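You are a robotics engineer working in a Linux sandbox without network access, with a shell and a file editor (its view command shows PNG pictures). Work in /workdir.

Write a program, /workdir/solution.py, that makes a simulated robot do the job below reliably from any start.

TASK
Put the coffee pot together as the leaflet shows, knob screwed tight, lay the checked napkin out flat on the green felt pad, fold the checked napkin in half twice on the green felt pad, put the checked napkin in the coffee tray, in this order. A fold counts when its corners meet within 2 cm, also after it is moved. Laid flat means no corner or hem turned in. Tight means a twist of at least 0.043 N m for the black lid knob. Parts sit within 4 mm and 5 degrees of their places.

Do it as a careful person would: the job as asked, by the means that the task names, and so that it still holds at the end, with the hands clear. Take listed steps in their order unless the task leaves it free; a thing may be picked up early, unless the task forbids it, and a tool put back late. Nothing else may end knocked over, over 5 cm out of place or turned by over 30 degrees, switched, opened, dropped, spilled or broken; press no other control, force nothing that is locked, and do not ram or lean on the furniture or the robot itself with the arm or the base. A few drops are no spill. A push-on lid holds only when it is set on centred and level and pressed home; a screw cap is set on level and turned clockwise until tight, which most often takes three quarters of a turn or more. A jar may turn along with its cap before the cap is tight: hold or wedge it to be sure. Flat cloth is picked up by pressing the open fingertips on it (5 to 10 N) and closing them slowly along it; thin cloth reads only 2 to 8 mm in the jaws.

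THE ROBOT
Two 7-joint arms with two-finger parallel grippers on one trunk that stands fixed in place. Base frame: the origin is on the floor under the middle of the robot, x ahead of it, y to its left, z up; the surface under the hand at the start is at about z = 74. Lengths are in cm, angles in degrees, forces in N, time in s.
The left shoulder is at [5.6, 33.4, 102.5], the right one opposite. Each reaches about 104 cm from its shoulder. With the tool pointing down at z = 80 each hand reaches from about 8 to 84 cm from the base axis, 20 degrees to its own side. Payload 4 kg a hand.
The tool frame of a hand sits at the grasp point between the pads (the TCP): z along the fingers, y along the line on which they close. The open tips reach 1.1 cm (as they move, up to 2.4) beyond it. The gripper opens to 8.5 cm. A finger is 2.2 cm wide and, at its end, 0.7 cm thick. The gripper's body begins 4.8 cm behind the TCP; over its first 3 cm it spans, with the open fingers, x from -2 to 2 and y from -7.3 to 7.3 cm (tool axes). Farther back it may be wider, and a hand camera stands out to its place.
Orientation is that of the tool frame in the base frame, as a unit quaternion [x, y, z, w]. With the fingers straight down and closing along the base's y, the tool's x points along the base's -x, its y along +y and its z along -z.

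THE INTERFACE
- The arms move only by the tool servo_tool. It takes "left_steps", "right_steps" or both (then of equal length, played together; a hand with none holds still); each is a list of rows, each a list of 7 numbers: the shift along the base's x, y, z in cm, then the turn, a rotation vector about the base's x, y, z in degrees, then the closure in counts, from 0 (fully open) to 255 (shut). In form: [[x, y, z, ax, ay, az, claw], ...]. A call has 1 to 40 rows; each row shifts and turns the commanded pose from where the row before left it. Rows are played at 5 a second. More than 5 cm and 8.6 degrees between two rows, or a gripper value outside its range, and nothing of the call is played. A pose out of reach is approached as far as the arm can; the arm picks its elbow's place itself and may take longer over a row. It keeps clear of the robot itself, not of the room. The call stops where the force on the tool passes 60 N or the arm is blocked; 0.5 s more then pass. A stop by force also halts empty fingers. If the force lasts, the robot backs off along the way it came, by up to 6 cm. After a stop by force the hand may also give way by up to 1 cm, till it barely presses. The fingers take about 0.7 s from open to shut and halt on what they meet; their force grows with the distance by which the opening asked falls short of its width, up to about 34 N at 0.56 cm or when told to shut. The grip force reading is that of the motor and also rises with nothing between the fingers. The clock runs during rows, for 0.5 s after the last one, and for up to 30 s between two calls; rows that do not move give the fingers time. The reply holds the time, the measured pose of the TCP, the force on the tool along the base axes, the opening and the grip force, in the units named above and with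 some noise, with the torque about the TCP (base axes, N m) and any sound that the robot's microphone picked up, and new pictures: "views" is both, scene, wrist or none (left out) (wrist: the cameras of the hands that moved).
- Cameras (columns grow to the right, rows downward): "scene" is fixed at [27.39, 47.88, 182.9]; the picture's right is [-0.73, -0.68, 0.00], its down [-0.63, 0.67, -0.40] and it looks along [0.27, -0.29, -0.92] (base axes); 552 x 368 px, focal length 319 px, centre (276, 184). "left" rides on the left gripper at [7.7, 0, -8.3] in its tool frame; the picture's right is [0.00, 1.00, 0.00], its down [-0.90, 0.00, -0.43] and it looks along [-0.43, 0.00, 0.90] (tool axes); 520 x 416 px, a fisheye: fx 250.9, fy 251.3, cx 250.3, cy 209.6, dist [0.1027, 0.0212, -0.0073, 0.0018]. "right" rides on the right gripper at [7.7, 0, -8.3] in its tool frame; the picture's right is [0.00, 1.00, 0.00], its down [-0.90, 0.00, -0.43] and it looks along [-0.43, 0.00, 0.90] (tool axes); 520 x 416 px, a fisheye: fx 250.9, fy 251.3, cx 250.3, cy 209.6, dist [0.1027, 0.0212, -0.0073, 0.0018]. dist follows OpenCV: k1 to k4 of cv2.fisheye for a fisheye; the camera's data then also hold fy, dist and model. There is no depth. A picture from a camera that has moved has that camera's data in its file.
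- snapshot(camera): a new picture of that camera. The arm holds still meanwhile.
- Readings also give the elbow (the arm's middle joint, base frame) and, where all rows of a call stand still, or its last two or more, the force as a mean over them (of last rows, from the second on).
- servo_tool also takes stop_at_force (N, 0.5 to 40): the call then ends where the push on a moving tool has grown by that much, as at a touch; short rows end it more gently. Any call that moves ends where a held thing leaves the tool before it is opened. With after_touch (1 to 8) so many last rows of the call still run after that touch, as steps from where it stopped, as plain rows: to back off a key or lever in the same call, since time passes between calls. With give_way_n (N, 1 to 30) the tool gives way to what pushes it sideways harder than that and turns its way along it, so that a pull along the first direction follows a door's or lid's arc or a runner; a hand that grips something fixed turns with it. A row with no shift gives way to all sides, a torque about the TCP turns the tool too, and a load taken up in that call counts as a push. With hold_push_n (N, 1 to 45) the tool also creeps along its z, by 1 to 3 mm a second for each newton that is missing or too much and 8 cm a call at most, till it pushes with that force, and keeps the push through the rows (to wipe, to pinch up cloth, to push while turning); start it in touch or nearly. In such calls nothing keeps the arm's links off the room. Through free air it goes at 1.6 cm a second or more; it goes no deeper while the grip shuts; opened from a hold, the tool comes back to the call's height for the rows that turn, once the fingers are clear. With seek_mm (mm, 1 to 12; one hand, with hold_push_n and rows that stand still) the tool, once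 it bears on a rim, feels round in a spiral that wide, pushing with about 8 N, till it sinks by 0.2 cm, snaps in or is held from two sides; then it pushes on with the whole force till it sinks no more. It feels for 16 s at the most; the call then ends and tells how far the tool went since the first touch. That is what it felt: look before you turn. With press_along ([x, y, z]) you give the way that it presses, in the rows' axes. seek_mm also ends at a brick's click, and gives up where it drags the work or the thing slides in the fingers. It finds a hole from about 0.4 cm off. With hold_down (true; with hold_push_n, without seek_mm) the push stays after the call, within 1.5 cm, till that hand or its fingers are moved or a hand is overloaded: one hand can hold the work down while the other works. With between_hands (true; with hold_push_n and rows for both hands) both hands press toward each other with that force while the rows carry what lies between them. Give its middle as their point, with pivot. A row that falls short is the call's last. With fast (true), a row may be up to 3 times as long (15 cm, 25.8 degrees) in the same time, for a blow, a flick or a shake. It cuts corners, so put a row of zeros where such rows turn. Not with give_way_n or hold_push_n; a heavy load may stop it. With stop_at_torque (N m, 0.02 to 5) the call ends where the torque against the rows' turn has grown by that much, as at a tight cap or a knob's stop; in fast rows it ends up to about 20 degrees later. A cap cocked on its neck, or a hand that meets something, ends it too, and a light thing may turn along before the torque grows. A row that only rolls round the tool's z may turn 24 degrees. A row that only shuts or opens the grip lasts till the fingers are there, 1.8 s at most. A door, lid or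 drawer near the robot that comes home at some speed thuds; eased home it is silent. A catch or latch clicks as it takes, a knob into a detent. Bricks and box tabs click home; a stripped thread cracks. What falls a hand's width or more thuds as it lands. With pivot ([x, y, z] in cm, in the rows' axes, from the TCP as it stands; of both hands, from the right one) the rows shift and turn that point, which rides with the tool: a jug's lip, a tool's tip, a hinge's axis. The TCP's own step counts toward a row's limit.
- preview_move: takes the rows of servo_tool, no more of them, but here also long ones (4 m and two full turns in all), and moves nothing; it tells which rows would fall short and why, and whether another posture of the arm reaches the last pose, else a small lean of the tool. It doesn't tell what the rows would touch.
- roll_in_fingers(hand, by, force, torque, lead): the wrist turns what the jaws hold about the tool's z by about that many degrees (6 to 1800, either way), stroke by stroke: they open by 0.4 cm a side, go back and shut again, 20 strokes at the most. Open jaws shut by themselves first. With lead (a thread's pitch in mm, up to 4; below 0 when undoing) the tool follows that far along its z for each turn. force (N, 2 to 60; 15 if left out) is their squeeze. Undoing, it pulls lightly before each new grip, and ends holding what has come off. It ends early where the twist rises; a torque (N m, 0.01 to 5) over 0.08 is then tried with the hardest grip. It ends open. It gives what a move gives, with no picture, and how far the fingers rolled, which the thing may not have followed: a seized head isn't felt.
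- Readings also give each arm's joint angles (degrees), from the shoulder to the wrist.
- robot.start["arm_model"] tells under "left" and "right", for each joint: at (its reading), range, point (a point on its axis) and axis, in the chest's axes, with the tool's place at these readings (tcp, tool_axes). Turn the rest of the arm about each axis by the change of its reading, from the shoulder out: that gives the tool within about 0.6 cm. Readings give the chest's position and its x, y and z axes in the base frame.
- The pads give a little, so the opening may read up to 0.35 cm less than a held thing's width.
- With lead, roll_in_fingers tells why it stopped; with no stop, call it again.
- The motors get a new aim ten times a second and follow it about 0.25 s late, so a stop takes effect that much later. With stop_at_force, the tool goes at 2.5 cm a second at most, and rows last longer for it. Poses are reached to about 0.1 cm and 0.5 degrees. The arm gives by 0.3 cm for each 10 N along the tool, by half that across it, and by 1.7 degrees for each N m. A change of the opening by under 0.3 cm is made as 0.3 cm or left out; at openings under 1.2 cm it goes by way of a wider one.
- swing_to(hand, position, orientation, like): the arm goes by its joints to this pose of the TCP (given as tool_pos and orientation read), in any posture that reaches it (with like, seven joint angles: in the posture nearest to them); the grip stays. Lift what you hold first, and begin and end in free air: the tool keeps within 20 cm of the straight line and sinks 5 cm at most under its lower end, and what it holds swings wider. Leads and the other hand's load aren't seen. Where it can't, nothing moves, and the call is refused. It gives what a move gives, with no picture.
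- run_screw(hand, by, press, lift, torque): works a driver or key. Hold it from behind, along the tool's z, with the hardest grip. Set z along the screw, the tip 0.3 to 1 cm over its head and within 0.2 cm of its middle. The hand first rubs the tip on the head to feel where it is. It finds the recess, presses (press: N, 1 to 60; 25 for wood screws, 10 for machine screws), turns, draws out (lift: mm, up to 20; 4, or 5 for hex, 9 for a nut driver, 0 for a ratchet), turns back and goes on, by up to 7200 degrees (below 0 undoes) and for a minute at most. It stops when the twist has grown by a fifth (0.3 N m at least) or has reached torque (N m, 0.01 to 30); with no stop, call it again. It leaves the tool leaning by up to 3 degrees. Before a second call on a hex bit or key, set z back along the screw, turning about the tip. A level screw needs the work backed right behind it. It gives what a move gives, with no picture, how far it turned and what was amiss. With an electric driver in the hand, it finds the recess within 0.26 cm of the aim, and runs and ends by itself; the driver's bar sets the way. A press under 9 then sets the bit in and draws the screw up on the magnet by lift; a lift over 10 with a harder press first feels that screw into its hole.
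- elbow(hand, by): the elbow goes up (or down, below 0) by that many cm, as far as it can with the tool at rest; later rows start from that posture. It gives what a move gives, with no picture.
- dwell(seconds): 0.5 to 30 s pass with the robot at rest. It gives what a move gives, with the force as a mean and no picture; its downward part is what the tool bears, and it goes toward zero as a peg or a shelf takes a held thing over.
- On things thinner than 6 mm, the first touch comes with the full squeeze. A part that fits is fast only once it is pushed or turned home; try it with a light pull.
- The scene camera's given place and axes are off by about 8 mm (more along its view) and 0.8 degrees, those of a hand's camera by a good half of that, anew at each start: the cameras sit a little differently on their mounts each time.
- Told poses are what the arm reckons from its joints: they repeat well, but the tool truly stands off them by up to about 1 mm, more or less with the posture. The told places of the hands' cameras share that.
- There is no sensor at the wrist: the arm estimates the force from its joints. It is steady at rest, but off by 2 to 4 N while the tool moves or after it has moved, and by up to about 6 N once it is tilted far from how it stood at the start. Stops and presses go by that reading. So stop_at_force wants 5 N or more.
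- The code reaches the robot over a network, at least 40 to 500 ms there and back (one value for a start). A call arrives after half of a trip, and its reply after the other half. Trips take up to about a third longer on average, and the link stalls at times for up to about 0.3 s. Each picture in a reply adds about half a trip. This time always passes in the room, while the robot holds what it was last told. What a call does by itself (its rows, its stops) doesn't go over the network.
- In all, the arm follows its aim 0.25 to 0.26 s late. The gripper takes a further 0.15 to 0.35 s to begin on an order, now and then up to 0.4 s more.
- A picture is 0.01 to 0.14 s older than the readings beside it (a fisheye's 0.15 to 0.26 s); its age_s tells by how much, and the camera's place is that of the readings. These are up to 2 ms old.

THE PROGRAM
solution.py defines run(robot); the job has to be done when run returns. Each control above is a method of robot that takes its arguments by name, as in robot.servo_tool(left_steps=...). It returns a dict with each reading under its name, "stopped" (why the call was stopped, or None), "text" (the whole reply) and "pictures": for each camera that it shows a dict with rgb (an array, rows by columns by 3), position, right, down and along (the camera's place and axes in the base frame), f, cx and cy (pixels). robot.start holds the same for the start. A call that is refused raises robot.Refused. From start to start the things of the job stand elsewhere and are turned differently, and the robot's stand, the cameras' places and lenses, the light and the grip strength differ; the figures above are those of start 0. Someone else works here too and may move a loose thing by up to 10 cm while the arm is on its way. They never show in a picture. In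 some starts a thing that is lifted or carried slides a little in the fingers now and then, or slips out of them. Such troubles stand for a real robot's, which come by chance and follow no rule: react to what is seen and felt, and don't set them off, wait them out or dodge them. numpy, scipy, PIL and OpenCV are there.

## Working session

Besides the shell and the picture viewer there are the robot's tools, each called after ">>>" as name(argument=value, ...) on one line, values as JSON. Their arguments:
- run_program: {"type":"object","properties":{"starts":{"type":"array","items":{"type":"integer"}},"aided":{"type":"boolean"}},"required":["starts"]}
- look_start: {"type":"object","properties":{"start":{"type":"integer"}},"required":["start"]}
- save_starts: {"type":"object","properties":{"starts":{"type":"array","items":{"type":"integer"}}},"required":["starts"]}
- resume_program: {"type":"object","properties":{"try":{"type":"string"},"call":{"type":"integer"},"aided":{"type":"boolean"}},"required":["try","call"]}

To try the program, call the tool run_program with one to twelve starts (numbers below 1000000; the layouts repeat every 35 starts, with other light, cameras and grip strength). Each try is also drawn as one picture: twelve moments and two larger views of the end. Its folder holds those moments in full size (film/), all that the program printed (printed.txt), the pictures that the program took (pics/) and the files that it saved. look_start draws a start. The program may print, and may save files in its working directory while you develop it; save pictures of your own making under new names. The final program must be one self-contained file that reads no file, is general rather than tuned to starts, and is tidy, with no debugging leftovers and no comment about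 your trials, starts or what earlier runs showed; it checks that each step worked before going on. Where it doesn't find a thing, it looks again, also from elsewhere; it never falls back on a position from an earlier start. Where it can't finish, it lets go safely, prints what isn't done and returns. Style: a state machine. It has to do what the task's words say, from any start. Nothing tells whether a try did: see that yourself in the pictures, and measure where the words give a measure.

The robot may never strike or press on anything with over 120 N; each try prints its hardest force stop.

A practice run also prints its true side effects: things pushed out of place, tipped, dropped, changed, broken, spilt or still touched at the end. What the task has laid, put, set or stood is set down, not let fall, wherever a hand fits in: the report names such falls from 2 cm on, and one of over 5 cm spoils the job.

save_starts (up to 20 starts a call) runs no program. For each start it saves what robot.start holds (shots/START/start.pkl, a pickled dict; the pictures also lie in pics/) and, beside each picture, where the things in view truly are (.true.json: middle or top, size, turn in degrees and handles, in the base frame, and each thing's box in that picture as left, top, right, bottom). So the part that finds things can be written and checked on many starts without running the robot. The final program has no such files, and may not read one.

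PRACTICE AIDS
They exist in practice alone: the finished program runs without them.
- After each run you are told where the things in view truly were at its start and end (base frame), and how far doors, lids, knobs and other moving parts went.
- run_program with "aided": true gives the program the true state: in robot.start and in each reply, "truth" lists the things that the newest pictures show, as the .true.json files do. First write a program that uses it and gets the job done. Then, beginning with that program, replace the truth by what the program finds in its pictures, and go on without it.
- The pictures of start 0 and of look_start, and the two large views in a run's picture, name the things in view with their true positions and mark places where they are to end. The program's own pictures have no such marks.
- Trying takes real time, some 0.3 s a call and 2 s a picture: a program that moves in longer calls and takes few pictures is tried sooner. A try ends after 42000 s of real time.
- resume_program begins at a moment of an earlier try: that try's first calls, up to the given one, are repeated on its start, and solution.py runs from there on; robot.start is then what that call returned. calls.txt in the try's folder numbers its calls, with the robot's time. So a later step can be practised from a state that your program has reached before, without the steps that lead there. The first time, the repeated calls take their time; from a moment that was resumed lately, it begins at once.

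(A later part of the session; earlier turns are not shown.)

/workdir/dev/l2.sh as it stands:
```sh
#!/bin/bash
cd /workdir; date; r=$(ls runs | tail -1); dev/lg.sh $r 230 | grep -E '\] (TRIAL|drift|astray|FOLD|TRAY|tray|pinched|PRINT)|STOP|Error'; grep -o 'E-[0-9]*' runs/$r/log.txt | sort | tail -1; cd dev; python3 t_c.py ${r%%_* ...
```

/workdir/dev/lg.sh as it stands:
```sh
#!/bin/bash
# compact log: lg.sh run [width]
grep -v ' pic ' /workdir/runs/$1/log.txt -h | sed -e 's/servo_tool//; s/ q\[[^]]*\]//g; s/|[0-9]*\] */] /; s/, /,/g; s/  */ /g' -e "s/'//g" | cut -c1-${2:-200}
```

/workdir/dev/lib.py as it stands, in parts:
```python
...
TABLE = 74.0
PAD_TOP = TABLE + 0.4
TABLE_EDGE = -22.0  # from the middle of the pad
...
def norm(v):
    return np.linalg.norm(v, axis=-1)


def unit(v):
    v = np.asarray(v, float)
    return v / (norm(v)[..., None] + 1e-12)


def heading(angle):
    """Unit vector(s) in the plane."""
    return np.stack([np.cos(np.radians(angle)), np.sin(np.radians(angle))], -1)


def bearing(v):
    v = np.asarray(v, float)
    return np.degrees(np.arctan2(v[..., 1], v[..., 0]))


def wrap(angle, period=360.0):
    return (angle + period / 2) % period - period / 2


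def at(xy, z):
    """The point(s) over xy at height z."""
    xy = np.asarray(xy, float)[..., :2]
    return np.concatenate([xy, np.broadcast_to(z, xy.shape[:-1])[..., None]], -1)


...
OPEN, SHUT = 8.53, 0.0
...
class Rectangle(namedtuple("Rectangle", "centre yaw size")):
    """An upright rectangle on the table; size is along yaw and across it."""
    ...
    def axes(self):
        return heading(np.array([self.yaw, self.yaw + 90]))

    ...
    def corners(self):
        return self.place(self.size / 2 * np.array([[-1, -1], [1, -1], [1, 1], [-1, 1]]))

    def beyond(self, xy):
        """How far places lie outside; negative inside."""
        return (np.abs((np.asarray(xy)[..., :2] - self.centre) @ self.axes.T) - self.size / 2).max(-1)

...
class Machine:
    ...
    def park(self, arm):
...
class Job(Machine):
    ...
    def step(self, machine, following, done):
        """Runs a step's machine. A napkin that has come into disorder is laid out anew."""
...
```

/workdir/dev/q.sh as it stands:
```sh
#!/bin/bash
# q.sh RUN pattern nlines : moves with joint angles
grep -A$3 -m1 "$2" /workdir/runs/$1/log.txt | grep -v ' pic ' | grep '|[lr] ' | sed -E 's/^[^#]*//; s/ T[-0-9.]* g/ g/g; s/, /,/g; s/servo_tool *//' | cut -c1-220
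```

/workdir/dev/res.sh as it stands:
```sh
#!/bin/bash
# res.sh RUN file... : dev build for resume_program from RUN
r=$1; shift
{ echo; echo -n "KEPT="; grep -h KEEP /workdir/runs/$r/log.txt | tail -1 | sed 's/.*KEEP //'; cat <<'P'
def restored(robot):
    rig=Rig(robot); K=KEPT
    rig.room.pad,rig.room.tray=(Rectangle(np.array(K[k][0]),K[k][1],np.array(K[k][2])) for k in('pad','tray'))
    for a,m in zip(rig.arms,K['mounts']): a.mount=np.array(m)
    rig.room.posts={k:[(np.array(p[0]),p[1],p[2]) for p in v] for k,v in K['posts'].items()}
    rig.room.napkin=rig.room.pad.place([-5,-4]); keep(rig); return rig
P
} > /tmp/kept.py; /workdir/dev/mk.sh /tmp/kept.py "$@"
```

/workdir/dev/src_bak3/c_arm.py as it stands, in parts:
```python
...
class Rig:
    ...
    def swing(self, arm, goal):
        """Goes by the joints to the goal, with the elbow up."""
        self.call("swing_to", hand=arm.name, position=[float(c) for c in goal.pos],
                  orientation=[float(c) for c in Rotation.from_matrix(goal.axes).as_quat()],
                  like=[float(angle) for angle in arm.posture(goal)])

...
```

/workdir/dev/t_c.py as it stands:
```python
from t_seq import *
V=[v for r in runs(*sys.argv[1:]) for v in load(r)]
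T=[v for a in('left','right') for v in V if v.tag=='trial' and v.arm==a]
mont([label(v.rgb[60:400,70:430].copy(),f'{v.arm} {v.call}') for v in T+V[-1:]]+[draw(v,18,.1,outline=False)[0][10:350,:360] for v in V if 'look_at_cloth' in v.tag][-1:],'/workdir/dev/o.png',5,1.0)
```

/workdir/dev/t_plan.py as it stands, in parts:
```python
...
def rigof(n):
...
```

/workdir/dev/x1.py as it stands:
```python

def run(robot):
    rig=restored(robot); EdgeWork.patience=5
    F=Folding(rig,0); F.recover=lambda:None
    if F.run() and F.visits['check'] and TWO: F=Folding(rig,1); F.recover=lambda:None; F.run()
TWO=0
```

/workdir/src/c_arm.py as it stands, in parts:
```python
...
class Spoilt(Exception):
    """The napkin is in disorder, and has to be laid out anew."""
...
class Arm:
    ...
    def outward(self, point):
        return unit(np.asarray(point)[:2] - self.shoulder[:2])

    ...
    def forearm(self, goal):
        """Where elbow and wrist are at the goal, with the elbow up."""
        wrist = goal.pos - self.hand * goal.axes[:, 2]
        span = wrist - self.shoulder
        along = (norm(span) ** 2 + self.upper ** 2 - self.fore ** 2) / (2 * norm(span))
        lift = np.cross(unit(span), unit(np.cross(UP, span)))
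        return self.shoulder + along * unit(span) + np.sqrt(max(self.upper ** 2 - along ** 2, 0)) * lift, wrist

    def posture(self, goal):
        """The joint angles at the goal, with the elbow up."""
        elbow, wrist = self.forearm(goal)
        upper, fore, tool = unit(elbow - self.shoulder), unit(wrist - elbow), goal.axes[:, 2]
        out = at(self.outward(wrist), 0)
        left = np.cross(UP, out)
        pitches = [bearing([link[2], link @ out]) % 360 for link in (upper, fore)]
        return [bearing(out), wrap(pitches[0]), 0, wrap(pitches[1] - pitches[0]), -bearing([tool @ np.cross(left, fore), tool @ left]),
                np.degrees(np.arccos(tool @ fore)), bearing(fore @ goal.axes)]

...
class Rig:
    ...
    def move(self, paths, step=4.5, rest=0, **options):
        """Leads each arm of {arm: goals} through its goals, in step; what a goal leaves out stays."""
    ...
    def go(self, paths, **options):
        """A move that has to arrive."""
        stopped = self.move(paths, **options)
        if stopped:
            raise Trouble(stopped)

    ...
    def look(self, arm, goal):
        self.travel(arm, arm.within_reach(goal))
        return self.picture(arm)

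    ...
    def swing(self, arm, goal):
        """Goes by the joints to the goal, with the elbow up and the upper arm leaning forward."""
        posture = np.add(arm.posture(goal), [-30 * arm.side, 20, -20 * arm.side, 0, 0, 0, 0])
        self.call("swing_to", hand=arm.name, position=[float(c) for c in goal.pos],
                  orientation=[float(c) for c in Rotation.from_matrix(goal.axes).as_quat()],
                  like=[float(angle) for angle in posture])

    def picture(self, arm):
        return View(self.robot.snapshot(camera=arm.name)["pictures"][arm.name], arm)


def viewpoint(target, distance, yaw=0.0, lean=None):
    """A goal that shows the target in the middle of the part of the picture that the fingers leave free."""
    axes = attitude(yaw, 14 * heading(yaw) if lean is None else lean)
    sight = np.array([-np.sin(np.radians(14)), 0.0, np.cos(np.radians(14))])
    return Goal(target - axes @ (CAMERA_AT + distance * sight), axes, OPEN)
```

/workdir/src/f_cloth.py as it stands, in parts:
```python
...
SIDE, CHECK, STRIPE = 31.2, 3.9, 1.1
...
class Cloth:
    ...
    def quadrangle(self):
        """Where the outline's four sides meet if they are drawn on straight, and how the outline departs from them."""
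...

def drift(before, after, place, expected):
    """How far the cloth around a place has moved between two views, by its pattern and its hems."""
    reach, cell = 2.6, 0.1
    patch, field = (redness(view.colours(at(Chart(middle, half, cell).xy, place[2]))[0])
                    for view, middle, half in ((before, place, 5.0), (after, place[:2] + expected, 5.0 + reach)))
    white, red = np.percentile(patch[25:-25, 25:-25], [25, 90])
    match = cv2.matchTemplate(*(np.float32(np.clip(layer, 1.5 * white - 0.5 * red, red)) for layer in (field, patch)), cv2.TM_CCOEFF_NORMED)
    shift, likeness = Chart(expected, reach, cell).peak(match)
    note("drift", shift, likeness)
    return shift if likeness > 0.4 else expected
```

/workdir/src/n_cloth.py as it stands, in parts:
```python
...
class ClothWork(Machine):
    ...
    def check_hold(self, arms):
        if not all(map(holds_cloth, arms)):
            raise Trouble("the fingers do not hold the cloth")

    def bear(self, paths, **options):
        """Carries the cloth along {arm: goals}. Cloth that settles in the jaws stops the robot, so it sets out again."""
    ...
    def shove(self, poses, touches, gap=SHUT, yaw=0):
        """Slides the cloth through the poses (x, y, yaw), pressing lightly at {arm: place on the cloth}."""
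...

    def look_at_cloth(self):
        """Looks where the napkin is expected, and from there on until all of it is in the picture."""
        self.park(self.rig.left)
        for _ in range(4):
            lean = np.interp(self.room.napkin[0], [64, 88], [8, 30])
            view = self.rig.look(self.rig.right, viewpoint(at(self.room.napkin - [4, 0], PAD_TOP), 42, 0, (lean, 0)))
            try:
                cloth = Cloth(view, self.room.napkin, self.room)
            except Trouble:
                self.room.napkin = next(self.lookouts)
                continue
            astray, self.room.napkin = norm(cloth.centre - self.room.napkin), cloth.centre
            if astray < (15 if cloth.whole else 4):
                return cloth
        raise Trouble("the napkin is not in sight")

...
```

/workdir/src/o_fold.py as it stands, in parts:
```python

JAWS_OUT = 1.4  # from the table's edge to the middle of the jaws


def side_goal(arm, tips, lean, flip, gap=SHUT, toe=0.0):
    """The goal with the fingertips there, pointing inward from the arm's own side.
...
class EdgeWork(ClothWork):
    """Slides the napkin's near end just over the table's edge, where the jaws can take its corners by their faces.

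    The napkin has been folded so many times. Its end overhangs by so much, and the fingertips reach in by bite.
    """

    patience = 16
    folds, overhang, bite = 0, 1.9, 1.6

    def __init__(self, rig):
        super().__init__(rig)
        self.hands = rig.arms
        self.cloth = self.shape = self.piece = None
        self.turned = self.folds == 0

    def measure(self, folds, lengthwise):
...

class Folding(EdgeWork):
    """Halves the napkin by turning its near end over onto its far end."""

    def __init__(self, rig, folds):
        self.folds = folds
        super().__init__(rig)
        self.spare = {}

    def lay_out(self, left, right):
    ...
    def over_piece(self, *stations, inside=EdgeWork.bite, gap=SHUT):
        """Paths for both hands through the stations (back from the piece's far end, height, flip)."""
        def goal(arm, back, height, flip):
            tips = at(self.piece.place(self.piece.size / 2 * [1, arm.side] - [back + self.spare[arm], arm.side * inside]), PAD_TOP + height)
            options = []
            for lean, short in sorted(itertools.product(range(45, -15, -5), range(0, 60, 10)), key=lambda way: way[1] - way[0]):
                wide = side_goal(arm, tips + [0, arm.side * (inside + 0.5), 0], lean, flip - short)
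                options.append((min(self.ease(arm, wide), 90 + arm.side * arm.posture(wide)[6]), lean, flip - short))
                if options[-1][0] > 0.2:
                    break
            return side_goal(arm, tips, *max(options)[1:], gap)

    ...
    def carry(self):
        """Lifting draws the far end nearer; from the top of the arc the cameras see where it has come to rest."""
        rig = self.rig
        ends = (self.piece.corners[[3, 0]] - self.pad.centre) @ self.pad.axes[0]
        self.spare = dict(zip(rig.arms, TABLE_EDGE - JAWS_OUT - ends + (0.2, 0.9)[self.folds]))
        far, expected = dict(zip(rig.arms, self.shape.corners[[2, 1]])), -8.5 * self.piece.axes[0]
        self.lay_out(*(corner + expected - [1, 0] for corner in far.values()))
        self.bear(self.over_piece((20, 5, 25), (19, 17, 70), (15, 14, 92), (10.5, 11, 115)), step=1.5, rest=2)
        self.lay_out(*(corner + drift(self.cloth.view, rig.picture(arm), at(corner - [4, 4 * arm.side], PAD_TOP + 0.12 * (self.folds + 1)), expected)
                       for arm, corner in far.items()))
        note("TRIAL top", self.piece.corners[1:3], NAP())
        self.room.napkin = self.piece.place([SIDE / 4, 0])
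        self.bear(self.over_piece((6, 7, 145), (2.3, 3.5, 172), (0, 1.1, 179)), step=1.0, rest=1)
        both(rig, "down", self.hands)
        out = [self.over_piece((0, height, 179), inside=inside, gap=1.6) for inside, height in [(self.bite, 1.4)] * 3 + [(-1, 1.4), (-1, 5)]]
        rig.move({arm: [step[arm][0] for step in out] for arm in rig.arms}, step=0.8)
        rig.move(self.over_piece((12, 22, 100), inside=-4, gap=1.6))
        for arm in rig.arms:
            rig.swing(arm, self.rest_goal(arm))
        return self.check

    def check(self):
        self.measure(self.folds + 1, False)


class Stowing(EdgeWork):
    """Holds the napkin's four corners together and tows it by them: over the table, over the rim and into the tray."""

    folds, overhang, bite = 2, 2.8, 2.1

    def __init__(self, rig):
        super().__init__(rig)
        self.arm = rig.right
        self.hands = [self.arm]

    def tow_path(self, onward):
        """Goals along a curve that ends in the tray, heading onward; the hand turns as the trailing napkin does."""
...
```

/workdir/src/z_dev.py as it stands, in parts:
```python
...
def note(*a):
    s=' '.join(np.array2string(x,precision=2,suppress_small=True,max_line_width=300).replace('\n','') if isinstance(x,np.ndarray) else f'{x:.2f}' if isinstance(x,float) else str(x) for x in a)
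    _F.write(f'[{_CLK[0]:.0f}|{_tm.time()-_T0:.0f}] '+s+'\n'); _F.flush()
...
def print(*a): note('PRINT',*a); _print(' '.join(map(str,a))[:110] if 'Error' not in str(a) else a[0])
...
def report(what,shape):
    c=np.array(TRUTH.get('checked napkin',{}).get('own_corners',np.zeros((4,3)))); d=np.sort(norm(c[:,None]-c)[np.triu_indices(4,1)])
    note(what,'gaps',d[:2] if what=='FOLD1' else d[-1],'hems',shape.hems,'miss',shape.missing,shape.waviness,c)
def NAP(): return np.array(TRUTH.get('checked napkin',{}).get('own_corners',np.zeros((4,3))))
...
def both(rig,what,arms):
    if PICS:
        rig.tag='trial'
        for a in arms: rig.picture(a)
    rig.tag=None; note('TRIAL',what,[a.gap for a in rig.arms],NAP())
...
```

```bash
cd /workdir; dev/l2.sh | cut -c1-190
```

```text
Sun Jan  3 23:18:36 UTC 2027
[351] FOLD0 gaps 43.56 hems [31.13 30.98 31.2 31.53] miss [0.72 0.64 0.5 0.59] 0.64 [[71.7 -2.3 74.5] [72.6 28.5 74.5] [41.2 28.6 74.5] [41.4 -1.9 74.5]]
[351] astray [4.82 0.57] Rectangle(centre=array([56.84108919,13.09324811]),yaw=-0.17849938105706542,size=array([31.16615423,31.5284733 ]))
[371] FOLD0 gaps 43.56 hems [31.12 30.83 30.87 31.81] miss [1.47 0.35 0.46 0.75] 0.33 [[67.6 -2.5 74.5] [67.8 28.5 74.5] [36.6 28.1 74.1] [36.9 -1.9 74.1]]
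[371] astray [0.39 0.01] Rectangle(centre=array([52.2673293 ,12.70146044]),yaw=0.4482799813042675,size=array([31.2 ,31.80880881]))
[382] TRIAL 0 [[67.4 -2.5 74.5] [67.6 28.4 74.5] [36.3 28. 74.1] [36.8 -1.9 74.1]]
[384] TRIAL 1 [[67.1 -2.4 74.5] [67.3 28.4 74.5] [36. 28.1 74. ] [36.5 -2. 74.1]]
[386] TRIAL 2 [[66.7 -2.5 74.5] [67. 28.4 74.5] [35.8 28. 74. ] [36.1 -2. 74.1]]
[387] TRIAL 3 [[66.5 -2.5 74.5] [66.7 28.4 74.5] [35.5 28.1 73.8] [35.8 -2.1 74. ]]
[389] TRIAL 4 [[66.1 -2.6 74.5] [66.5 28.3 74.5] [35.4 28.1 73.6] [35.5 -2.2 73.8]]
[391] TRIAL 5 [[65.9 -2.5 74.5] [66.2 28.4 74.5] [35.4 28.1 73.2] [35.3 -2.2 73.7]]
[393] TRIAL 6 [[65.5 -2.5 74.5] [65.8 28.4 74.5] [35.8 28. 72.6] [35. -2.1 73.5]]
[395] TRIAL 7 [[65.3 -2.5 74.5] [65.5 28.4 74.5] [35.7 28. 72.5] [34.9 -2.1 73.2]]
[396] TRIAL 8 [[64.9 -2.5 74.5] [65.2 28.4 74.5] [35.6 28. 72.3] [34.7 -2.2 73.1]]
[398] TRIAL 9 [[64.7 -2.5 74.5] [65. 28.4 74.5] [35.6 28. 72.2] [34.4 -2.2 73.1]]
[400] TRIAL 10 [[64.3 -2.6 74.5] [64.7 28.3 74.5] [35.7 28. 71.8] [34.1 -2.2 72.7]]
[402] TRIAL 11 [[64. -2.5 74.5] [64.3 28.4 74.5] [35.9 28.1 71.4] [34.5 -2.2 71.8]]
[404] TRIAL 12 [[63.8 -2.5 74.5] [64.1 28.4 74.5] [35.9 28.1 71.4] [35.2 -2.2 71.2]]
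E-16
```

```bash
cd /workdir; cat > dev/e1.py <<'E'
import sys; sys.path.insert(0,'/workdir/dev'); from ed import *
sub('c_arm.py','''        """Goes by the joints to the goal, with the elbow up and the upper arm leaning forward."""
        posture = np.add(arm.posture(goal), [-30 * arm.side, 20, -20 * arm.side, 0, 0, 0, 0])
''','''        """Goes by the joints to the goal, with the elbow up and the upper arm leaning forward rather than back."""
        posture = np.add(arm.posture(goal), [0, 50, 0, 0, 0, 0, 0])
''')
sub('f_cloth.py','def drift(before, after, place, expected):','def drift(before, after, place, expected, reach):','    reach, cell = 2.6, 0.1\n','    cell = 0.1\n')
sub('o_fold.py','JAWS_OUT = 1.4','JAWS_OUT = 1.2')
cut('o_fold.py','    folds, overhang, bite = 0, 1.9','class Folding','''    folds, overhangs, bite = 0, (1.4, 0.9, 1.9), 1.6

    def __init__(self, rig):
        super().__init__(rig)
        self.hands = rig.arms
        self.cloth = self.shape = self.ends = None
        self.turned = self.folds == 0

    @property
    def length(self):
        return SIDE / 2 if self.folds == 2 else SIDE

    @property
    def overhang(self):
        return self.overhangs[self.visits["recover"] % len(self.overhangs)]

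    @property
    def piece(self):
        """The Rectangle that stands on the near corners."""
        left, right = self.ends
        yaw = float(wrap(bearing(left - right) - 90))
        return Rectangle((left + right + self.length * heading(yaw)) / 2, yaw, np.array([self.length, norm(left - right)]))

    def measure(self):
        self.cloth = self.look_at_cloth()
        self.shape = self.cloth.quadrangle()
        self.ends = self.shape.corners[[3, 0]]

    def check_size(self, folds, lengthwise):
        report("FOLD%d" % folds, self.shape)
        wanted = SIDE / np.array([(1, 1), (1, 2) if lengthwise else (2, 1), (2, 2)][folds])
        if np.abs(self.shape.hems - np.tile(wanted, 2)).max() > 1.5 or self.shape.waviness > 2:
            raise Spoilt("the napkin does not lie as it should after %d folds" % folds)

    def follow(self, view, corner, expected, reach):
        """Where a corner has got to since the piece was measured."""
        was = self.shape.corners[corner]
        place = Rectangle(was, self.shape.yaw, None).place([(8, 4), (-4, 4), (-4, -4), (8, -4)][corner])
        return was + drift(self.cloth.view, view, at(place, PAD_TOP + 0.12 * 2 ** self.folds), expected - was, reach)

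    def slide(self, *poses):
        """Moves the piece through the poses: whole by two hands, folded by the spread fingers of one."""
        if self.folds:
            self.shove(poses, {self.rig.right: [0.5, 0]}, 8.4, -90 * (self.folds == 1))
        else:
            self.shove(poses, {arm: [-8, 10 * arm.side] for arm in self.rig.arms})
        self.room.napkin = np.array(poses[-1][:2])

    def at_edge(self, *stations):
        """Paths that take the lower fingertips through the stations.

        A station is: out from the table's edge, in from the cloth's side, height, gap and toe.
        """
        def goal(arm, side, out, inside, height, gap, toe):
            lower = side_goal(arm, at(self.pad.place([TABLE_EDGE - out, side - arm.side * inside]), TABLE + height), 55, 0, gap, toe)
            return lower._replace(pos=lower.pos + arm.side * gap / 2 * lower.axes[:, 1])

        sides = dict(zip(self.rig.arms, (self.ends - self.pad.centre) @ self.pad.axes[1]))
        return {arm: [goal(arm, sides[arm], *station) for station in stations] for arm in self.hands}

    # The states.

    def begin(self):
        return self.assess

    def assess(self):
        self.measure()
        if self.turned and self.pad.beyond(self.ends).max() > 0:
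            return self.draw_back
        self.check_size(self.folds, self.turned)
        return self.slide_to_edge if self.turned else self.quarter_turn

    def draw_back(self):
        self.slide(*([*self.shape.centre + ahead * self.pad.axes[0], self.shape.yaw] for ahead in (0, 7)))
        return self.assess

    def quarter_turn(self):
        """Turns the piece clockwise, which brings its loose corners to the near right."""
        middle = self.pad.place([-1, -2])
        self.slide([*self.shape.centre, self.shape.yaw + 90], [*middle, 80], [*middle, -2])
        self.turned = True
        return self.assess

    def slide_to_edge(self):
        centre = self.pad.place([TABLE_EDGE - self.overhang + self.length / 2, (-2.6, -7, -5)[self.folds]])
        ready = Rectangle(centre, self.pad.yaw, self.piece.size)
        for _ in range(3):
            self.slide(*([*piece.centre, piece.yaw] for piece in (self.piece, ready)))
            view = self.view_napkin()
            self.ends = np.array([self.follow(view, corner, ready.corners[corner], 1.9) for corner in (3, 0)])
            note("astray", self.ends - ready.corners[[3, 0]], self.ends, NAP())
            if (np.abs(self.ends - ready.corners[[3, 0]]) < [0.3, 1.2]).all():
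                return self.grip_end
        return self.assess

    def grip_end(self):
        """The lower fingers come up the table's face under the drooping corners, and stroke them outward."""
        rig, droop = self.rig, self.overhang + 0.5
        for arm, (goal,) in self.at_edge((-2, -8, 21, 7.5, 4)).items():
            rig.swing(arm, goal)
        rig.go(self.at_edge((0, -1.8, 3, 7.5, 4)))
        rig.go(self.at_edge((1.9, -1.8, 1, 7.5, 8), (1.7, -1.8, -droop, 7.5, 10), (JAWS_OUT, 3.6, -2.5 - droop, 7.5, 10)), step=1.2, rest=1)
        both(rig, "in", self.hands)
        rig.go(self.at_edge((JAWS_OUT, self.bite + 0.4, -1.6, 6, 6), (JAWS_OUT, self.bite, 0, 1.5, 2)), step=0.3, rest=2)
        both(rig, "up", self.hands)
        rig.go(self.at_edge((JAWS_OUT, self.bite, 0, SHUT, 2)), rest=4)
        both(rig, "shut", self.hands)
        self.check_hold(self.hands)
        return self.carry


''')
sub('n_cloth.py','''    def look_at_cloth(self):
        """Looks where the napkin is expected, and from there on until all of it is in the picture."""
        self.park(self.rig.left)
        for _ in range(4):
            lean = np.interp(self.room.napkin[0], [64, 88], [8, 30])
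            view = self.rig.look(self.rig.right, viewpoint(at(self.room.napkin - [4, 0], PAD_TOP), 42, 0, (lean, 0)))
''','''    def view_napkin(self):
        self.park(self.rig.left)
        lean = np.interp(self.room.napkin[0], [64, 88], [8, 30])
        return self.rig.look(self.rig.right, viewpoint(at(self.room.napkin - [4, 0], PAD_TOP), 42, 0, (lean, 0)))

    def look_at_cloth(self):
        """Looks where the napkin is expected, and from there on until all of it is in the picture."""
        for _ in range(4):
            view = self.view_napkin()
''')
cut('o_fold.py','        self.spare = {}','        def goal(arm, back','''
    def over_piece(self, far, *stations, inside=EdgeWork.bite, gap=SHUT):
        """Paths that take the near corners through the stations (back from the far corners, height, flip).

        Where the two ends differ in width, the loose corners of a folded piece, on the right, are the ones to meet.
        """
        left, right = far
        half = self.piece.size[1] / 2
        end = Rectangle(right + half * unit(left - right) if self.folds else (left + right) / 2, bearing(left - right) - 90, None)
        spare = dict(zip(self.hands, TABLE_EDGE - JAWS_OUT - (self.ends - self.pad.centre) @ self.pad.axes[0] + CREEP[self.folds]))

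''')
sub('o_fold.py','tips = at(self.piece.place(self.piece.size / 2 * [1, arm.side] - [back + self.spare[arm], arm.side * inside]), PAD_TOP + height)',
 'tips = at(end.place([-back - spare[arm], arm.side * (half - inside)]), PAD_TOP + height)',
 "middle of the jaws\n","middle of the jaws\nCREEP = (0.2, 0.9)  # by which the upper layers of each fold push on as they settle\n")
cut('o_fold.py','        ends = (self.piece.corners[[3, 0]] - self.pad','        for arm in rig.arms:\n            rig.swing(arm, self.rest','''        far = self.piece.corners[[2, 1]] - 8.5 * self.pad.axes[0]
        self.bear(self.over_piece(far, (21, 5, 25), (20, 17, 70), (16, 14, 92), (11.5, 11, 115)), step=1.5, rest=2)
        far = [self.follow(rig.picture(arm), corner, place, 2.6) for arm, corner, place in zip(rig.arms, (2, 1), far)]
        note("TRIAL top", np.array(far), NAP())
        self.room.napkin = np.mean(far, 0) - SIDE / 4 * self.pad.axes[0]
        self.bear(self.over_piece(far, (6, 7, 145), (2.3, 3.5, 172), (0, 1.1, 179)), step=1.0, rest=1)
        both(rig, "down", self.hands)
        out = [self.over_piece(far, (0, height, 179), inside=inside, gap=1.6) for inside, height in [(self.bite, 1.4)] * 3 + [(-1, 1.4), (-1, 5)]]
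        rig.move({arm: [step[arm][0] for step in out] for arm in rig.arms}, step=0.8)
        rig.move(self.over_piece(far, (12, 22, 100), inside=-4, gap=1.6))
''')
sub('o_fold.py','        self.measure(self.folds + 1, False)','        self.measure()\n        self.check_size(self.folds + 1, False)',
 'folds, overhang, bite = 2, 2.8, 2.1','folds, overhangs, bite = 2, (2.2, 1.8, 2.6), 2.4')
E
python3 dev/e1.py; dev/res.sh 066_start13 dev/x1.py
```

```text
1948 solution.py
```

>>> resume_program(try="066_start13", call=109, aided=true)

```text
start 13: the program ran to its end; ended at 440 s after 34 calls; force stops 0; side effects: none; picture: runs/069_start13/film.png
truly, at the start (base frame, cm): blue enamel pot middle [63.7, 44.4, 80.0], turned -17.0 degrees; filter chamber middle [73.7, 63.9, 78.0], turned 22.0 degrees; coffee tamper middle [54.6, 68.2, 76.7], turned -154.0 degrees; water sieve middle [44.7, 54.9, 74.9], turned -95.0 degrees; enamel lid middle [43.6, 42.0, 75.5], turned 95.0 degrees; black lid knob middle [55.3, 58.0, 75.1], turned 154.0 degrees; checked napkin middle [51.6, -18.9, 75.7], its own corners [[46.5, -10.7, 74.1], [41.6, -17.0, 75.5], [56.3, -21.3, 74.1], [54.8, -14.6, 74.1]], 24% lying open; green felt pad top [58.0, 15.3, 74.4], turned -90.0 degrees; coffee tray top [74.3, -21.2, 74.5], turned -93.0 degrees
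truly, at the end (base frame, cm): blue enamel pot middle [63.7, 44.4, 80.0], turned -17.0 degrees; filter chamber middle [73.7, 63.9, 78.0], turned 22.0 degrees; coffee tamper middle [54.6, 68.2, 76.7], turned -154.0 degrees; water sieve middle [44.7, 54.9, 74.9], turned -95.0 degrees; enamel lid middle [43.6, 42.0, 75.5], turned 95.0 degrees; black lid knob middle [55.3, 58.0, 75.1], turned 154.0 degrees; checked napkin middle [51.5, 14.0, 74.6], its own corners [[57.4, -2.0, 74.5], [59.9, 28.8, 74.5], [59.8, 29.3, 75.1], [58.3, -1.3, 76.0]], 50% lying open; green felt pad top [58.0, 15.3, 74.4], turned -90.0 degrees; coffee tray top [74.3, -21.2, 74.5], turned -93.0 degrees
```

```bash
cd /workdir; dev/l2.sh | cut -c1-190
```

```text
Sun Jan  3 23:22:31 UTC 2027
[351] FOLD0 gaps 43.56 hems [31.13 30.96 31.21 31.57] miss [0.74 0.63 0.5 0.58] 0.64 [[71.7 -2.3 74.5] [72.6 28.5 74.5] [41.2 28.6 74.5] [41.4 -1.9 74.5]]
[372] drift [-6.69 -0.64] 0.98
[372] drift [-6.65 -0.54] 0.97
[372] astray [[ 0. -0.1] [ 0.1 0. ]] [[34.58 28.27] [34.6 -3.19]] [[65.6 -2.6 74.5] [66. 28.4 74.5] [35.6 28. 72.8] [35.1 -2.1 73.5]]
[387] TRIAL in [7.53,7.53] [[65.6 -2.6 74.5] [66. 28.4 74.5] [35.6 28. 72.8] [35.1 -2.1 73.5]]
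[394] TRIAL up [1.51,1.51] [[65.6 -2.6 74.5] [66. 28.4 74.5] [34.6 27.8 75. ] [35. -2.5 74.8]]
[397] TRIAL shut [0.16,0.16] [[65.6 -2.6 74.5] [66. 28.4 74.5] [34.6 27.6 74.7] [34.9 -2.6 74.8]]
[406] drift [-14.19 -0.3 ] 0.96
[406] drift [-14.07 0.4 ] 0.94
[406] TRIAL top [[58.28 28.51] [58.3 -1.75]] [[57.6 -2.1 74.5] [58.2 28.4 74.5] [45.5 27.4 86.4] [45.3 -2.8 85.9]]
[414] TRIAL down [0.11,0.16] [[57.4 -2. 74.5] [59.9 28.8 74.5] [58. 27.8 76.7] [57.3 -1.9 76.4]]
[439] FOLD1 gaps [0.79 1.88] hems [15.63 31.58 15.5 32.09] miss [0.17 0.2 0.39 0.24] 0.35 [[57.4 -2. 74.5] [59.9 28.8 74.5] [59.8 29.3 75.1] [58.3 -1.3 76. ]]
E-59
```

View /workdir/dev/o.png

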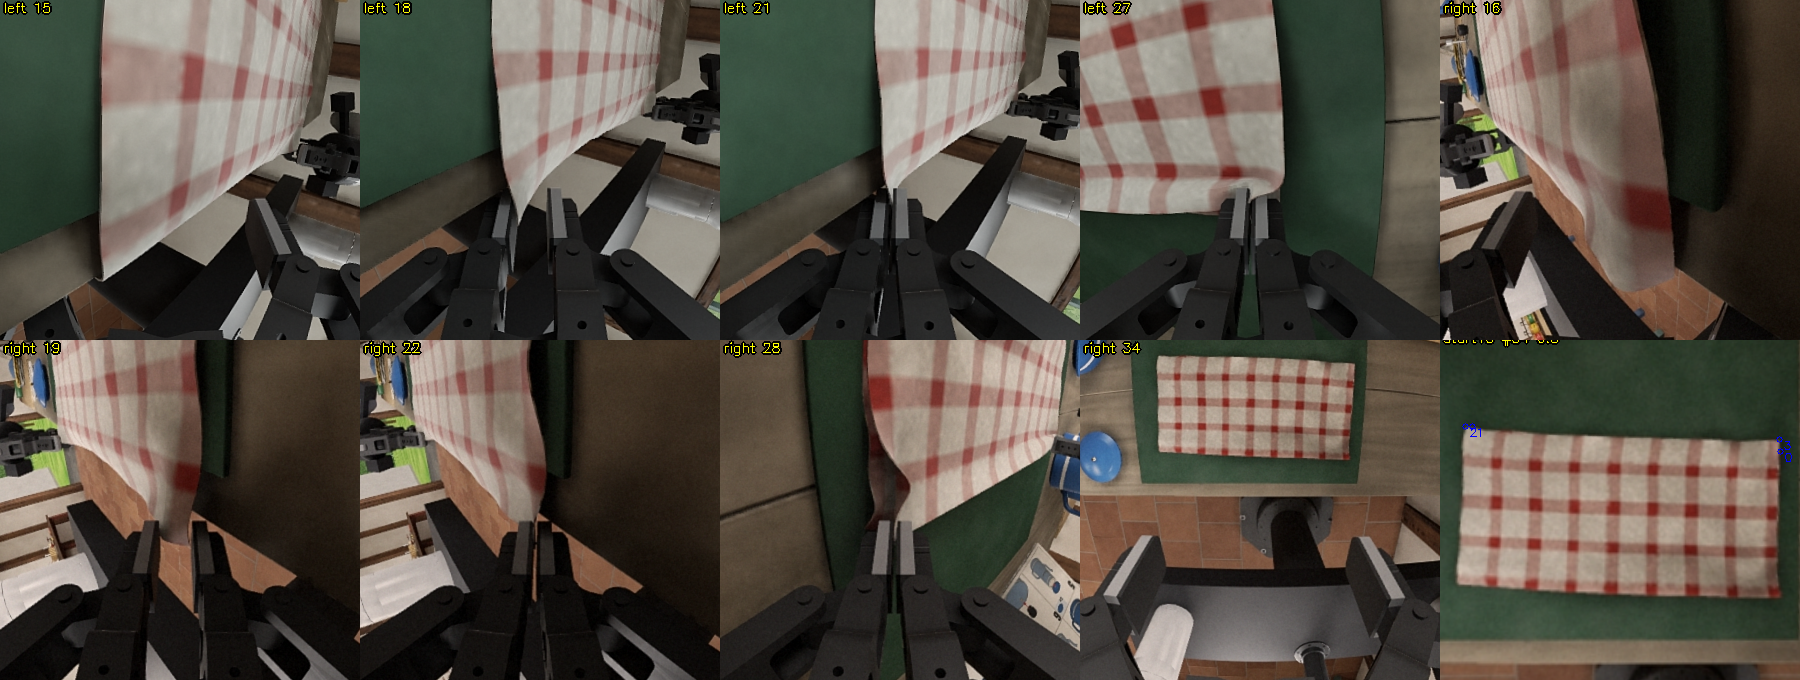

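```bash
cd /workdir; dev/q.sh 069_start13 'STATE grip_end' 40
```

```text
#11 swing_to  |l [38.05,35.28,98.88] F[2.0,1.8,3.1] g8.53 q[-59,30,-23,109,-34,79,49] E51  
#12 swing_to  |r [37.94,-10.22,98.88] F[2.4,2.0,-0.3] g8.53 q[-34,22,-38,127,-60,49,43] E-42  
#13 |l [36.02,29.08,80.94] F[2.5,-0.7,3.1] g7.53 q[-54,53,-23,123,-39,46,68] E60 |r [35.95,-4.09,80.98] F[2.3,0.2,-0.9] g7.53 q[-11,53,-24,137,-112,38,107] E-40  
#14 |l [34.96,23.77,73.47] F[0.6,0.2,2.6] g7.53 q[-59,72,-34,132,-53,18,84] E68 |r [34.87,1.35,73.43] F[1.9,-0.4,-0.1] g7.53 q[5,68,-19,137,-137,54,126] E-30  
#17 |l [34.79,28.14,76.05] F[1.9,-3.1,2.9] g1.51 q[-54,61,-23,124,-39,39,73] E63 |r [34.66,-3.18,76.09] F[1.9,1.8,-1.0] g1.51 q[-7,62,-20,135,-116,42,116] E-38  
#20 |l [34.7,28.59,75.38] F[0.5,-2.5,2.6] g0.16 q[-53,62,-22,123,-38,40,73] E63 |r [34.61,-3.45,75.38] F[1.0,2.1,0.2] g0.16 q[-7,64,-20,135,-115,42,118] E-38  
#23 |l [45.38,28.31,87.03] F[0.2,-3.5,2.0] g0.11 q[-20,38,5,109,-48,66,-56] E43 |r [45.5,-3.22,87.0] F[1.9,1.4,-0.5] g0.16 q[-30,62,-70,113,-144,-22,19] E-52  
#26 |l [57.81,27.95,77.84] F[1.0,-2.4,2.2] g0.11 q[17,49,29,92,-42,52,-137] E24 |r [57.91,-2.56,77.21] F[2.3,-0.1,-1.3] g0.16 q[-22,77,-62,88,-151,-31,-26] E-49  
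#29 |l [57.88,30.69,81.77] F[0.8,-0.9,0.7] g1.65 q[12,46,31,90,-43,60,-142] E28 |r [58.01,-5.02,81.08] F[1.2,-0.1,-2.4] g1.57 q[-26,74,-66,89,-152,-35,-26] E-51  
#30 |l [45.9,34.78,98.01] F[0.0,-0.7,3.1] g1.65 q[-24,30,10,97,-41,85,-50] E42 |r [46.01,-8.12,98.1] F[0.8,1.3,-1.4] g1.57 q[-41,66,-96,107,-136,-48,21] E-59  
#31 swing_to  |l [48.02,51.15,108.02] F[-0.5,-2.3,1.3] g1.65 q[-30,11,-3,89,-6,67,30] E38  
#32 swing_to  |r [47.97,-20.89,107.99] F[0.2,1.0,-0.1] g1.57 q[-13,11,-39,93,14,66,-29] E-35  
#33 |r [44.47,13.46,106.88] F[0.4,-0.3,-0.2] g8.53 q[40,43,-36,46,31,94,-65] E-15  
```

```bash
cd /workdir; cat > dev/e1.py <<'E'
import sys; sys.path.insert(0,'/workdir/dev'); from ed import *
sub('c_arm.py','''with the elbow up and the upper arm leaning forward rather than back."""
        posture = np.add(arm.posture(goal), [0, 50, 0, 0, 0, 0, 0])
''','''with the elbow up."""
''','for angle in posture]','for angle in arm.posture(goal)]',
'''        return [bearing(out), wrap(pitches[0]), 0, wrap(pitches[1] - pitches[0]), -bearing([tool @ np.cross(left, fore), tool @ left]),
                np.degrees(np.arccos(tool @ fore)), bearing(fore @ goal.axes)]''',
'''        twists = -self.side * np.array([bearing(out), -bearing([tool @ np.cross(left, fore), tool @ left]), bearing(fore @ goal.axes)])
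        return [twists[0], wrap(pitches[0]), 0, wrap(pitches[1] - pitches[0]), twists[1], np.degrees(np.arccos(tool @ fore)), twists[2]]''')
sub('o_fold.py','90 + arm.side * arm.posture(wide)[6]','90 - arm.posture(wide)[6]','(1.4, 0.9, 1.9), 1.6','(1.5, 1.0, 1.9), 2.3','(2.2, 1.8, 2.6), 2.4','(2.2, 1.8, 2.6), 2.8')
E
python3 dev/e1.py; dev/res.sh 066_start13 dev/x1.py; cd dev; cat > t_tmp.py <<'E'
from t_plan import *
rig=rigof(0)
for arm,t in ((rig.left,[34.7,26.7,74]),(rig.right,[34.7,-1.6,74]),(rig.left,[34,16.8,74])):
    print(np.round(arm.posture(side_goal(arm,np.array(t),55,0))), np.round(arm.posture(side_goal(arm,np.array(t)+[23,0,1],45,179))))
E
python3 t_tmp.py | tail -3
```

```text
1947 solution.py
[-36.  58.   0. 122. -54.  55.  91.] [ -18.   59.    0.   85.  -48.   64. -127.]
[   8.   60.    0.  134. -107.   58.  106.] [   9.   57.    0.   90.  -68.   49. -133.]
[-22.  59.   0. 132. -76.  52. 103.] [  -8.   57.    0.   92.  -57.   56. -127.]
```

>>> resume_program(try="066_start13", call=109, aided=true)

```text
start 13: the program ran to its end; ended at 435 s after 34 calls; force stops 0; side effects: none; picture: runs/070_start13/film.png
truly, at the start (base frame, cm): blue enamel pot middle [63.7, 44.4, 80.0], turned -17.0 degrees; filter chamber middle [73.7, 63.9, 78.0], turned 22.0 degrees; coffee tamper middle [54.6, 68.2, 76.7], turned -154.0 degrees; water sieve middle [44.7, 54.9, 74.9], turned -95.0 degrees; enamel lid middle [43.6, 42.0, 75.5], turned 95.0 degrees; black lid knob middle [55.3, 58.0, 75.1], turned 154.0 degrees; checked napkin middle [51.6, -18.9, 75.7], its own corners [[46.5, -10.7, 74.1], [41.6, -17.0, 75.5], [56.3, -21.3, 74.1], [54.8, -14.6, 74.1]], 24% lying open; green felt pad top [58.0, 15.3, 74.4], turned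 -90.0 degrees; coffee tray top [74.3, -21.2, 74.5], turned -93.0 degrees
truly, at the end (base frame, cm): blue enamel pot middle [63.7, 44.4, 80.0], turned -17.0 degrees; filter chamber middle [73.7, 63.9, 78.0], turned 22.0 degrees; coffee tamper middle [54.6, 68.2, 76.7], turned -154.0 degrees; water sieve middle [44.7, 54.9, 74.9], turned -95.0 degrees; enamel lid middle [43.6, 42.0, 75.5], turned 95.0 degrees; black lid knob middle [55.3, 58.0, 75.1], turned 154.0 degrees; checked napkin middle [51.0, 10.3, 74.5], its own corners [[57.9, -5.9, 74.1], [59.2, 25.5, 74.5], [58.1, 25.7, 75.5], [58.1, -5.2, 75.4]], 51% lying open; green felt pad top [58.0, 15.3, 74.4], turned -90.0 degrees; coffee tray top [74.3, -21.2, 74.5], turned -93.0 degrees
```

```bash
cd /workdir; dev/l2.sh | cut -c1-190 | tail -n +4; dev/q.sh 070_start13 'STATE grip_end' 40 | sed -E 's/ F\[[^]]*\]//g'
```

```text
[372] drift [-6.64 -0.45] 0.97
[372] astray [[0. 0. ] [0.2 0.1]] [[34.48 28.36] [34.6 -3.07]] [[65.6 -2.5 74.5] [65.8 28.4 74.5] [35.8 27.9 72.6] [35.1 -2.1 73.5]]
[387] TRIAL in [7.53,7.67] [[65.6 -2.5 74.5] [65.8 28.4 74.5] [35.8 27.9 72.6] [35.1 -2.1 73.5]]
[394] TRIAL up [1.49,1.51] [[65.6 -2.5 74.5] [65.8 28.4 74.5] [36.1 28.1 75.3] [35. -2.7 75.3]]
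[398] TRIAL shut [0.16,0.16] [[65.6 -2.5 74.5] [65.8 28.4 74.5] [37.1 27.7 74.8] [34.9 -2.5 75.2]]
[406] drift [-13.99 -2.52] 0.95
[406] drift [-14.27 -1.87] 0.90
[406] TRIAL top [[58.48 26.3 ] [58.1 -4.03]] [[57.3 -4.3 74.5] [58.5 26.1 74.5] [44.1 28.4 84.1] [45.3 -2.4 86.8]]
[414] TRIAL down [0.16,0.16] [[57.6 -4.4 74.5] [59.1 26.3 74.5] [56.1 26.1 76.5] [57.4 -3.8 76.8]]
[434] FOLD1 gaps [1.49 1.5 ] hems [15.7 31.65 15.64 31.86] miss [0.46 0.51 0.68 0.22] 0.48 [[57.9 -5.9 74.1] [59.2 25.5 74.5] [58.1 25.7 75.5] [58.1 -5.2 75.4]]
E-35
#11 swing_to  |l [38.04,35.43,98.88] g8.53 q[-43,28,0,109,-40,86,58] E47  
#12 swing_to  |r [37.98,-10.17,98.96] g8.53 q[-6,18,-1,128,-68,62,50] E-35  
#13 |l [36.07,29.19,80.87] g7.53 q[-41,50,-5,124,-51,56,81] E55 |r [35.85,-3.9,80.83] g7.67 q[4,50,-5,137,-107,53,100] E-31  
#14 |l [34.97,23.87,73.46] g7.53 q[-43,64,-13,132,-74,39,105] E59 |r [34.96,1.49,73.49] g7.67 q[16,65,-6,137,-132,63,114] E-23  
#17 |l [34.65,27.48,76.04] g1.49 q[-40,58,-6,125,-55,49,89] E56 |r [34.71,-2.34,75.92] g1.51 q[8,59,-4,136,-113,56,109] E-29  
#20 |l [34.73,27.94,75.49] g0.16 q[-40,59,-6,124,-53,50,89] E57 |r [34.65,-2.65,75.42] g0.16 q[7,60,-4,135,-112,56,109] E-29  
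#23 |l [45.18,27.75,86.99] g0.16 q[-10,39,19,110,-54,72,-50] E38 |r [45.46,-2.32,87.12] g0.16 q[10,37,-3,114,-71,45,-68] E-29  
#26 |l [58.08,25.33,77.7] g0.16 q[18,53,36,91,-58,62,-134] E23 |r [57.81,-3.9,76.97] g0.16 q[12,57,7,90,-71,54,-131] E-26  
#29 |l [58.01,28.99,81.51] g1.57 q[11,50,36,90,-56,69,-131] E27 |r [57.82,-7.37,81.1] g1.57 q[10,52,9,92,-68,58,-134] E-28  
#30 |l [45.96,32.75,98.14] g1.57 q[-14,30,22,99,-46,87,-48] E39 |r [45.75,-10.15,98.18] g1.57 q[1,23,0,110,-54,60,-68] E-33  
#31 swing_to  |l [47.99,51.11,108.01] g1.57 q[-26,11,3,90,-8,67,30] E37  
#32 swing_to  |r [48.01,-20.81,108.05] g1.57 q[16,8,-3,93,5,66,-21] E-32  
#33 |r [44.38,11.13,106.81] g8.53 q[49,36,-7,53,10,87,-54] E-15  
```

```bash
cd /workdir; cat > dev/e1.py <<'E'
import sys; sys.path.insert(0,'/workdir/dev'); from ed import *
sub('o_fold.py','(1.5, 1.0, 1.9), 2.3','(1.1, 1.5, 0.8), 2.3',
'def goal(arm, back, height, flip):','def goal(arm, back, height, flip, most):','range(45, -15, -5)','range(most, -15, -5)',
'(21, 5, 25), (20, 17, 70), (16, 14, 92), (11.5, 11, 115)','(21, 5, 20, 60), (20, 17, 70, 75), (17, 14, 95, 75), (13, 12, 130, 65)',
'(6, 7, 145), (2.3, 3.5, 172), (0, 1.1, 179)','(6, 7, 160, 55), (2.3, 3.5, 175, 50), (0, 1.2, 179, 50)',
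'(0, height, 179)','(0, height, 179, 50)','[(self.bite, 1.4)] * 3 + [(-1, 1.4), (-1, 5)]','[(self.bite, 1.7)] * 3 + [(-1, 2.3), (-1, 5)]','(12, 22, 100)','(12, 22, 100, 45)',
'(back from the far corners, height, flip)','(back from the far corners, height, flip, most lean)')
E
python3 dev/e1.py; dev/res.sh 066_start13 dev/x1.py
```

```text
1947 solution.py
```

>>> resume_program(try="066_start13", call=109, aided=true)

```text
start 13: the program ran to its end; ended at 436 s after 34 calls; force stops 0; side effects: none; picture: runs/071_start13/film.png
truly, at the start (base frame, cm): blue enamel pot middle [63.7, 44.4, 80.0], turned -17.0 degrees; filter chamber middle [73.7, 63.9, 78.0], turned 22.0 degrees; coffee tamper middle [54.6, 68.2, 76.7], turned -154.0 degrees; water sieve middle [44.7, 54.9, 74.9], turned -95.0 degrees; enamel lid middle [43.6, 42.0, 75.5], turned 95.0 degrees; black lid knob middle [55.3, 58.0, 75.1], turned 154.0 degrees; checked napkin middle [51.6, -18.9, 75.7], its own corners [[46.5, -10.7, 74.1], [41.6, -17.0, 75.5], [56.3, -21.3, 74.1], [54.8, -14.6, 74.1]], 24% lying open; green felt pad top [58.0, 15.3, 74.4], turned -90.0 degrees; coffee tray top [74.3, -21.2, 74.5], turned -93.0 degrees
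truly, at the end (base frame, cm): blue enamel pot middle [63.7, 44.4, 80.0], turned -17.0 degrees; filter chamber middle [73.7, 63.9, 78.0], turned 22.0 degrees; coffee tamper middle [54.6, 68.2, 76.7], turned -154.0 degrees; water sieve middle [44.7, 54.9, 74.9], turned -95.0 degrees; enamel lid middle [43.6, 42.0, 75.5], turned 95.0 degrees; black lid knob middle [55.3, 58.0, 75.1], turned 154.0 degrees; checked napkin middle [52.2, 12.8, 74.6], its own corners [[58.8, -2.7, 74.5], [60.0, 27.8, 74.5], [59.9, 27.9, 75.4], [59.6, -2.6, 75.7]], 51% lying open; green felt pad top [58.0, 15.3, 74.4], turned -90.0 degrees; coffee tray top [74.3, -21.2, 74.5], turned -93.0 degrees
```

```bash
cd /workdir; dev/l2.sh | cut -c1-190 | tail -n +5; dev/q.sh 071_start13 'TRIAL shut' 16 | sed -E 's/ F\[[^]]*\]//g'
```

```text
[372] astray [[0.1 0. ] [0.1 0.1]] [[34.98 28.37] [34.9 -3.09]] [[65.9 -2.6 74.5] [66.3 28.3 74.5] [35.4 28.1 73.4] [35.3 -2.1 73.7]]
[387] TRIAL in [7.53,7.67] [[65.9 -2.6 74.5] [66.3 28.3 74.5] [35.4 28.1 73.4] [35.3 -2.1 73.7]]
[394] TRIAL up [1.49,1.57] [[65.9 -2.6 74.5] [66.3 28.3 74.5] [35. 27.9 75.4] [35.2 -2.6 75.3]]
[397] TRIAL shut [0.16,0.11] [[65.9 -2.6 74.5] [66.3 28.3 74.5] [34.9 27.7 75.5] [35.1 -2.6 75.3]]
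[406] drift [-12.99 -0.9 ] 0.94
[406] drift [-12.77 -0.2 ] 0.92
[406] TRIAL top [[59.48 27.91] [59.6 -2.35]] [[58.8 -2.7 74.5] [59.4 27.8 74.5] [44.4 28. 86.8] [44.2 -3. 86.9]]
[414] TRIAL down [0.16,0.11] [[58.7 -2.7 74.5] [60. 27.9 74.5] [59.1 26.7 77.8] [59.1 -2.4 77. ]]
[435] FOLD1 gaps [0.91 1.45] hems [15.73 32.21 15.83 32.4 ] miss [0.07 0.32 0.36 0.29] 0.73 [[58.8 -2.7 74.5] [60. 27.8 74.5] [59.9 27.9 75.4] [59.6 -2.6 75.7]]
E-35
#23 |l [44.61,28.11,87.15] g0.16 q[-18,53,20,106,-60,91,-53] E44 |r [44.55,-2.89,87.38] g0.11 q[-3,48,-9,119,-84,59,-56] E-35  
#26 |l [59.55,26.56,78.0] g0.16 q[26,54,44,88,-53,61,-132] E19 |r [59.69,-2.4,77.06] g0.11 q[9,61,3,85,-72,57,-131] E-28  
#29 |l [59.42,30.23,81.71] g1.65 q[20,52,46,87,-54,69,-136] E22 |r [59.56,-6.04,80.9] g1.65 q[7,56,5,88,-69,60,-133] E-29  
#30 |l [47.43,34.21,98.13] g1.65 q[-12,32,26,96,-47,90,-46] E38 |r [47.57,-8.62,98.02] g1.65 q[1,25,-3,106,-53,59,-70] E-33  
#31 swing_to  |l [48.06,51.14,107.99] g1.65 q[-25,11,4,90,-8,67,31] E37  
#32 swing_to  |r [47.96,-20.88,108.0] g1.65 q[18,8,-2,94,5,65,-21] E-32  
```

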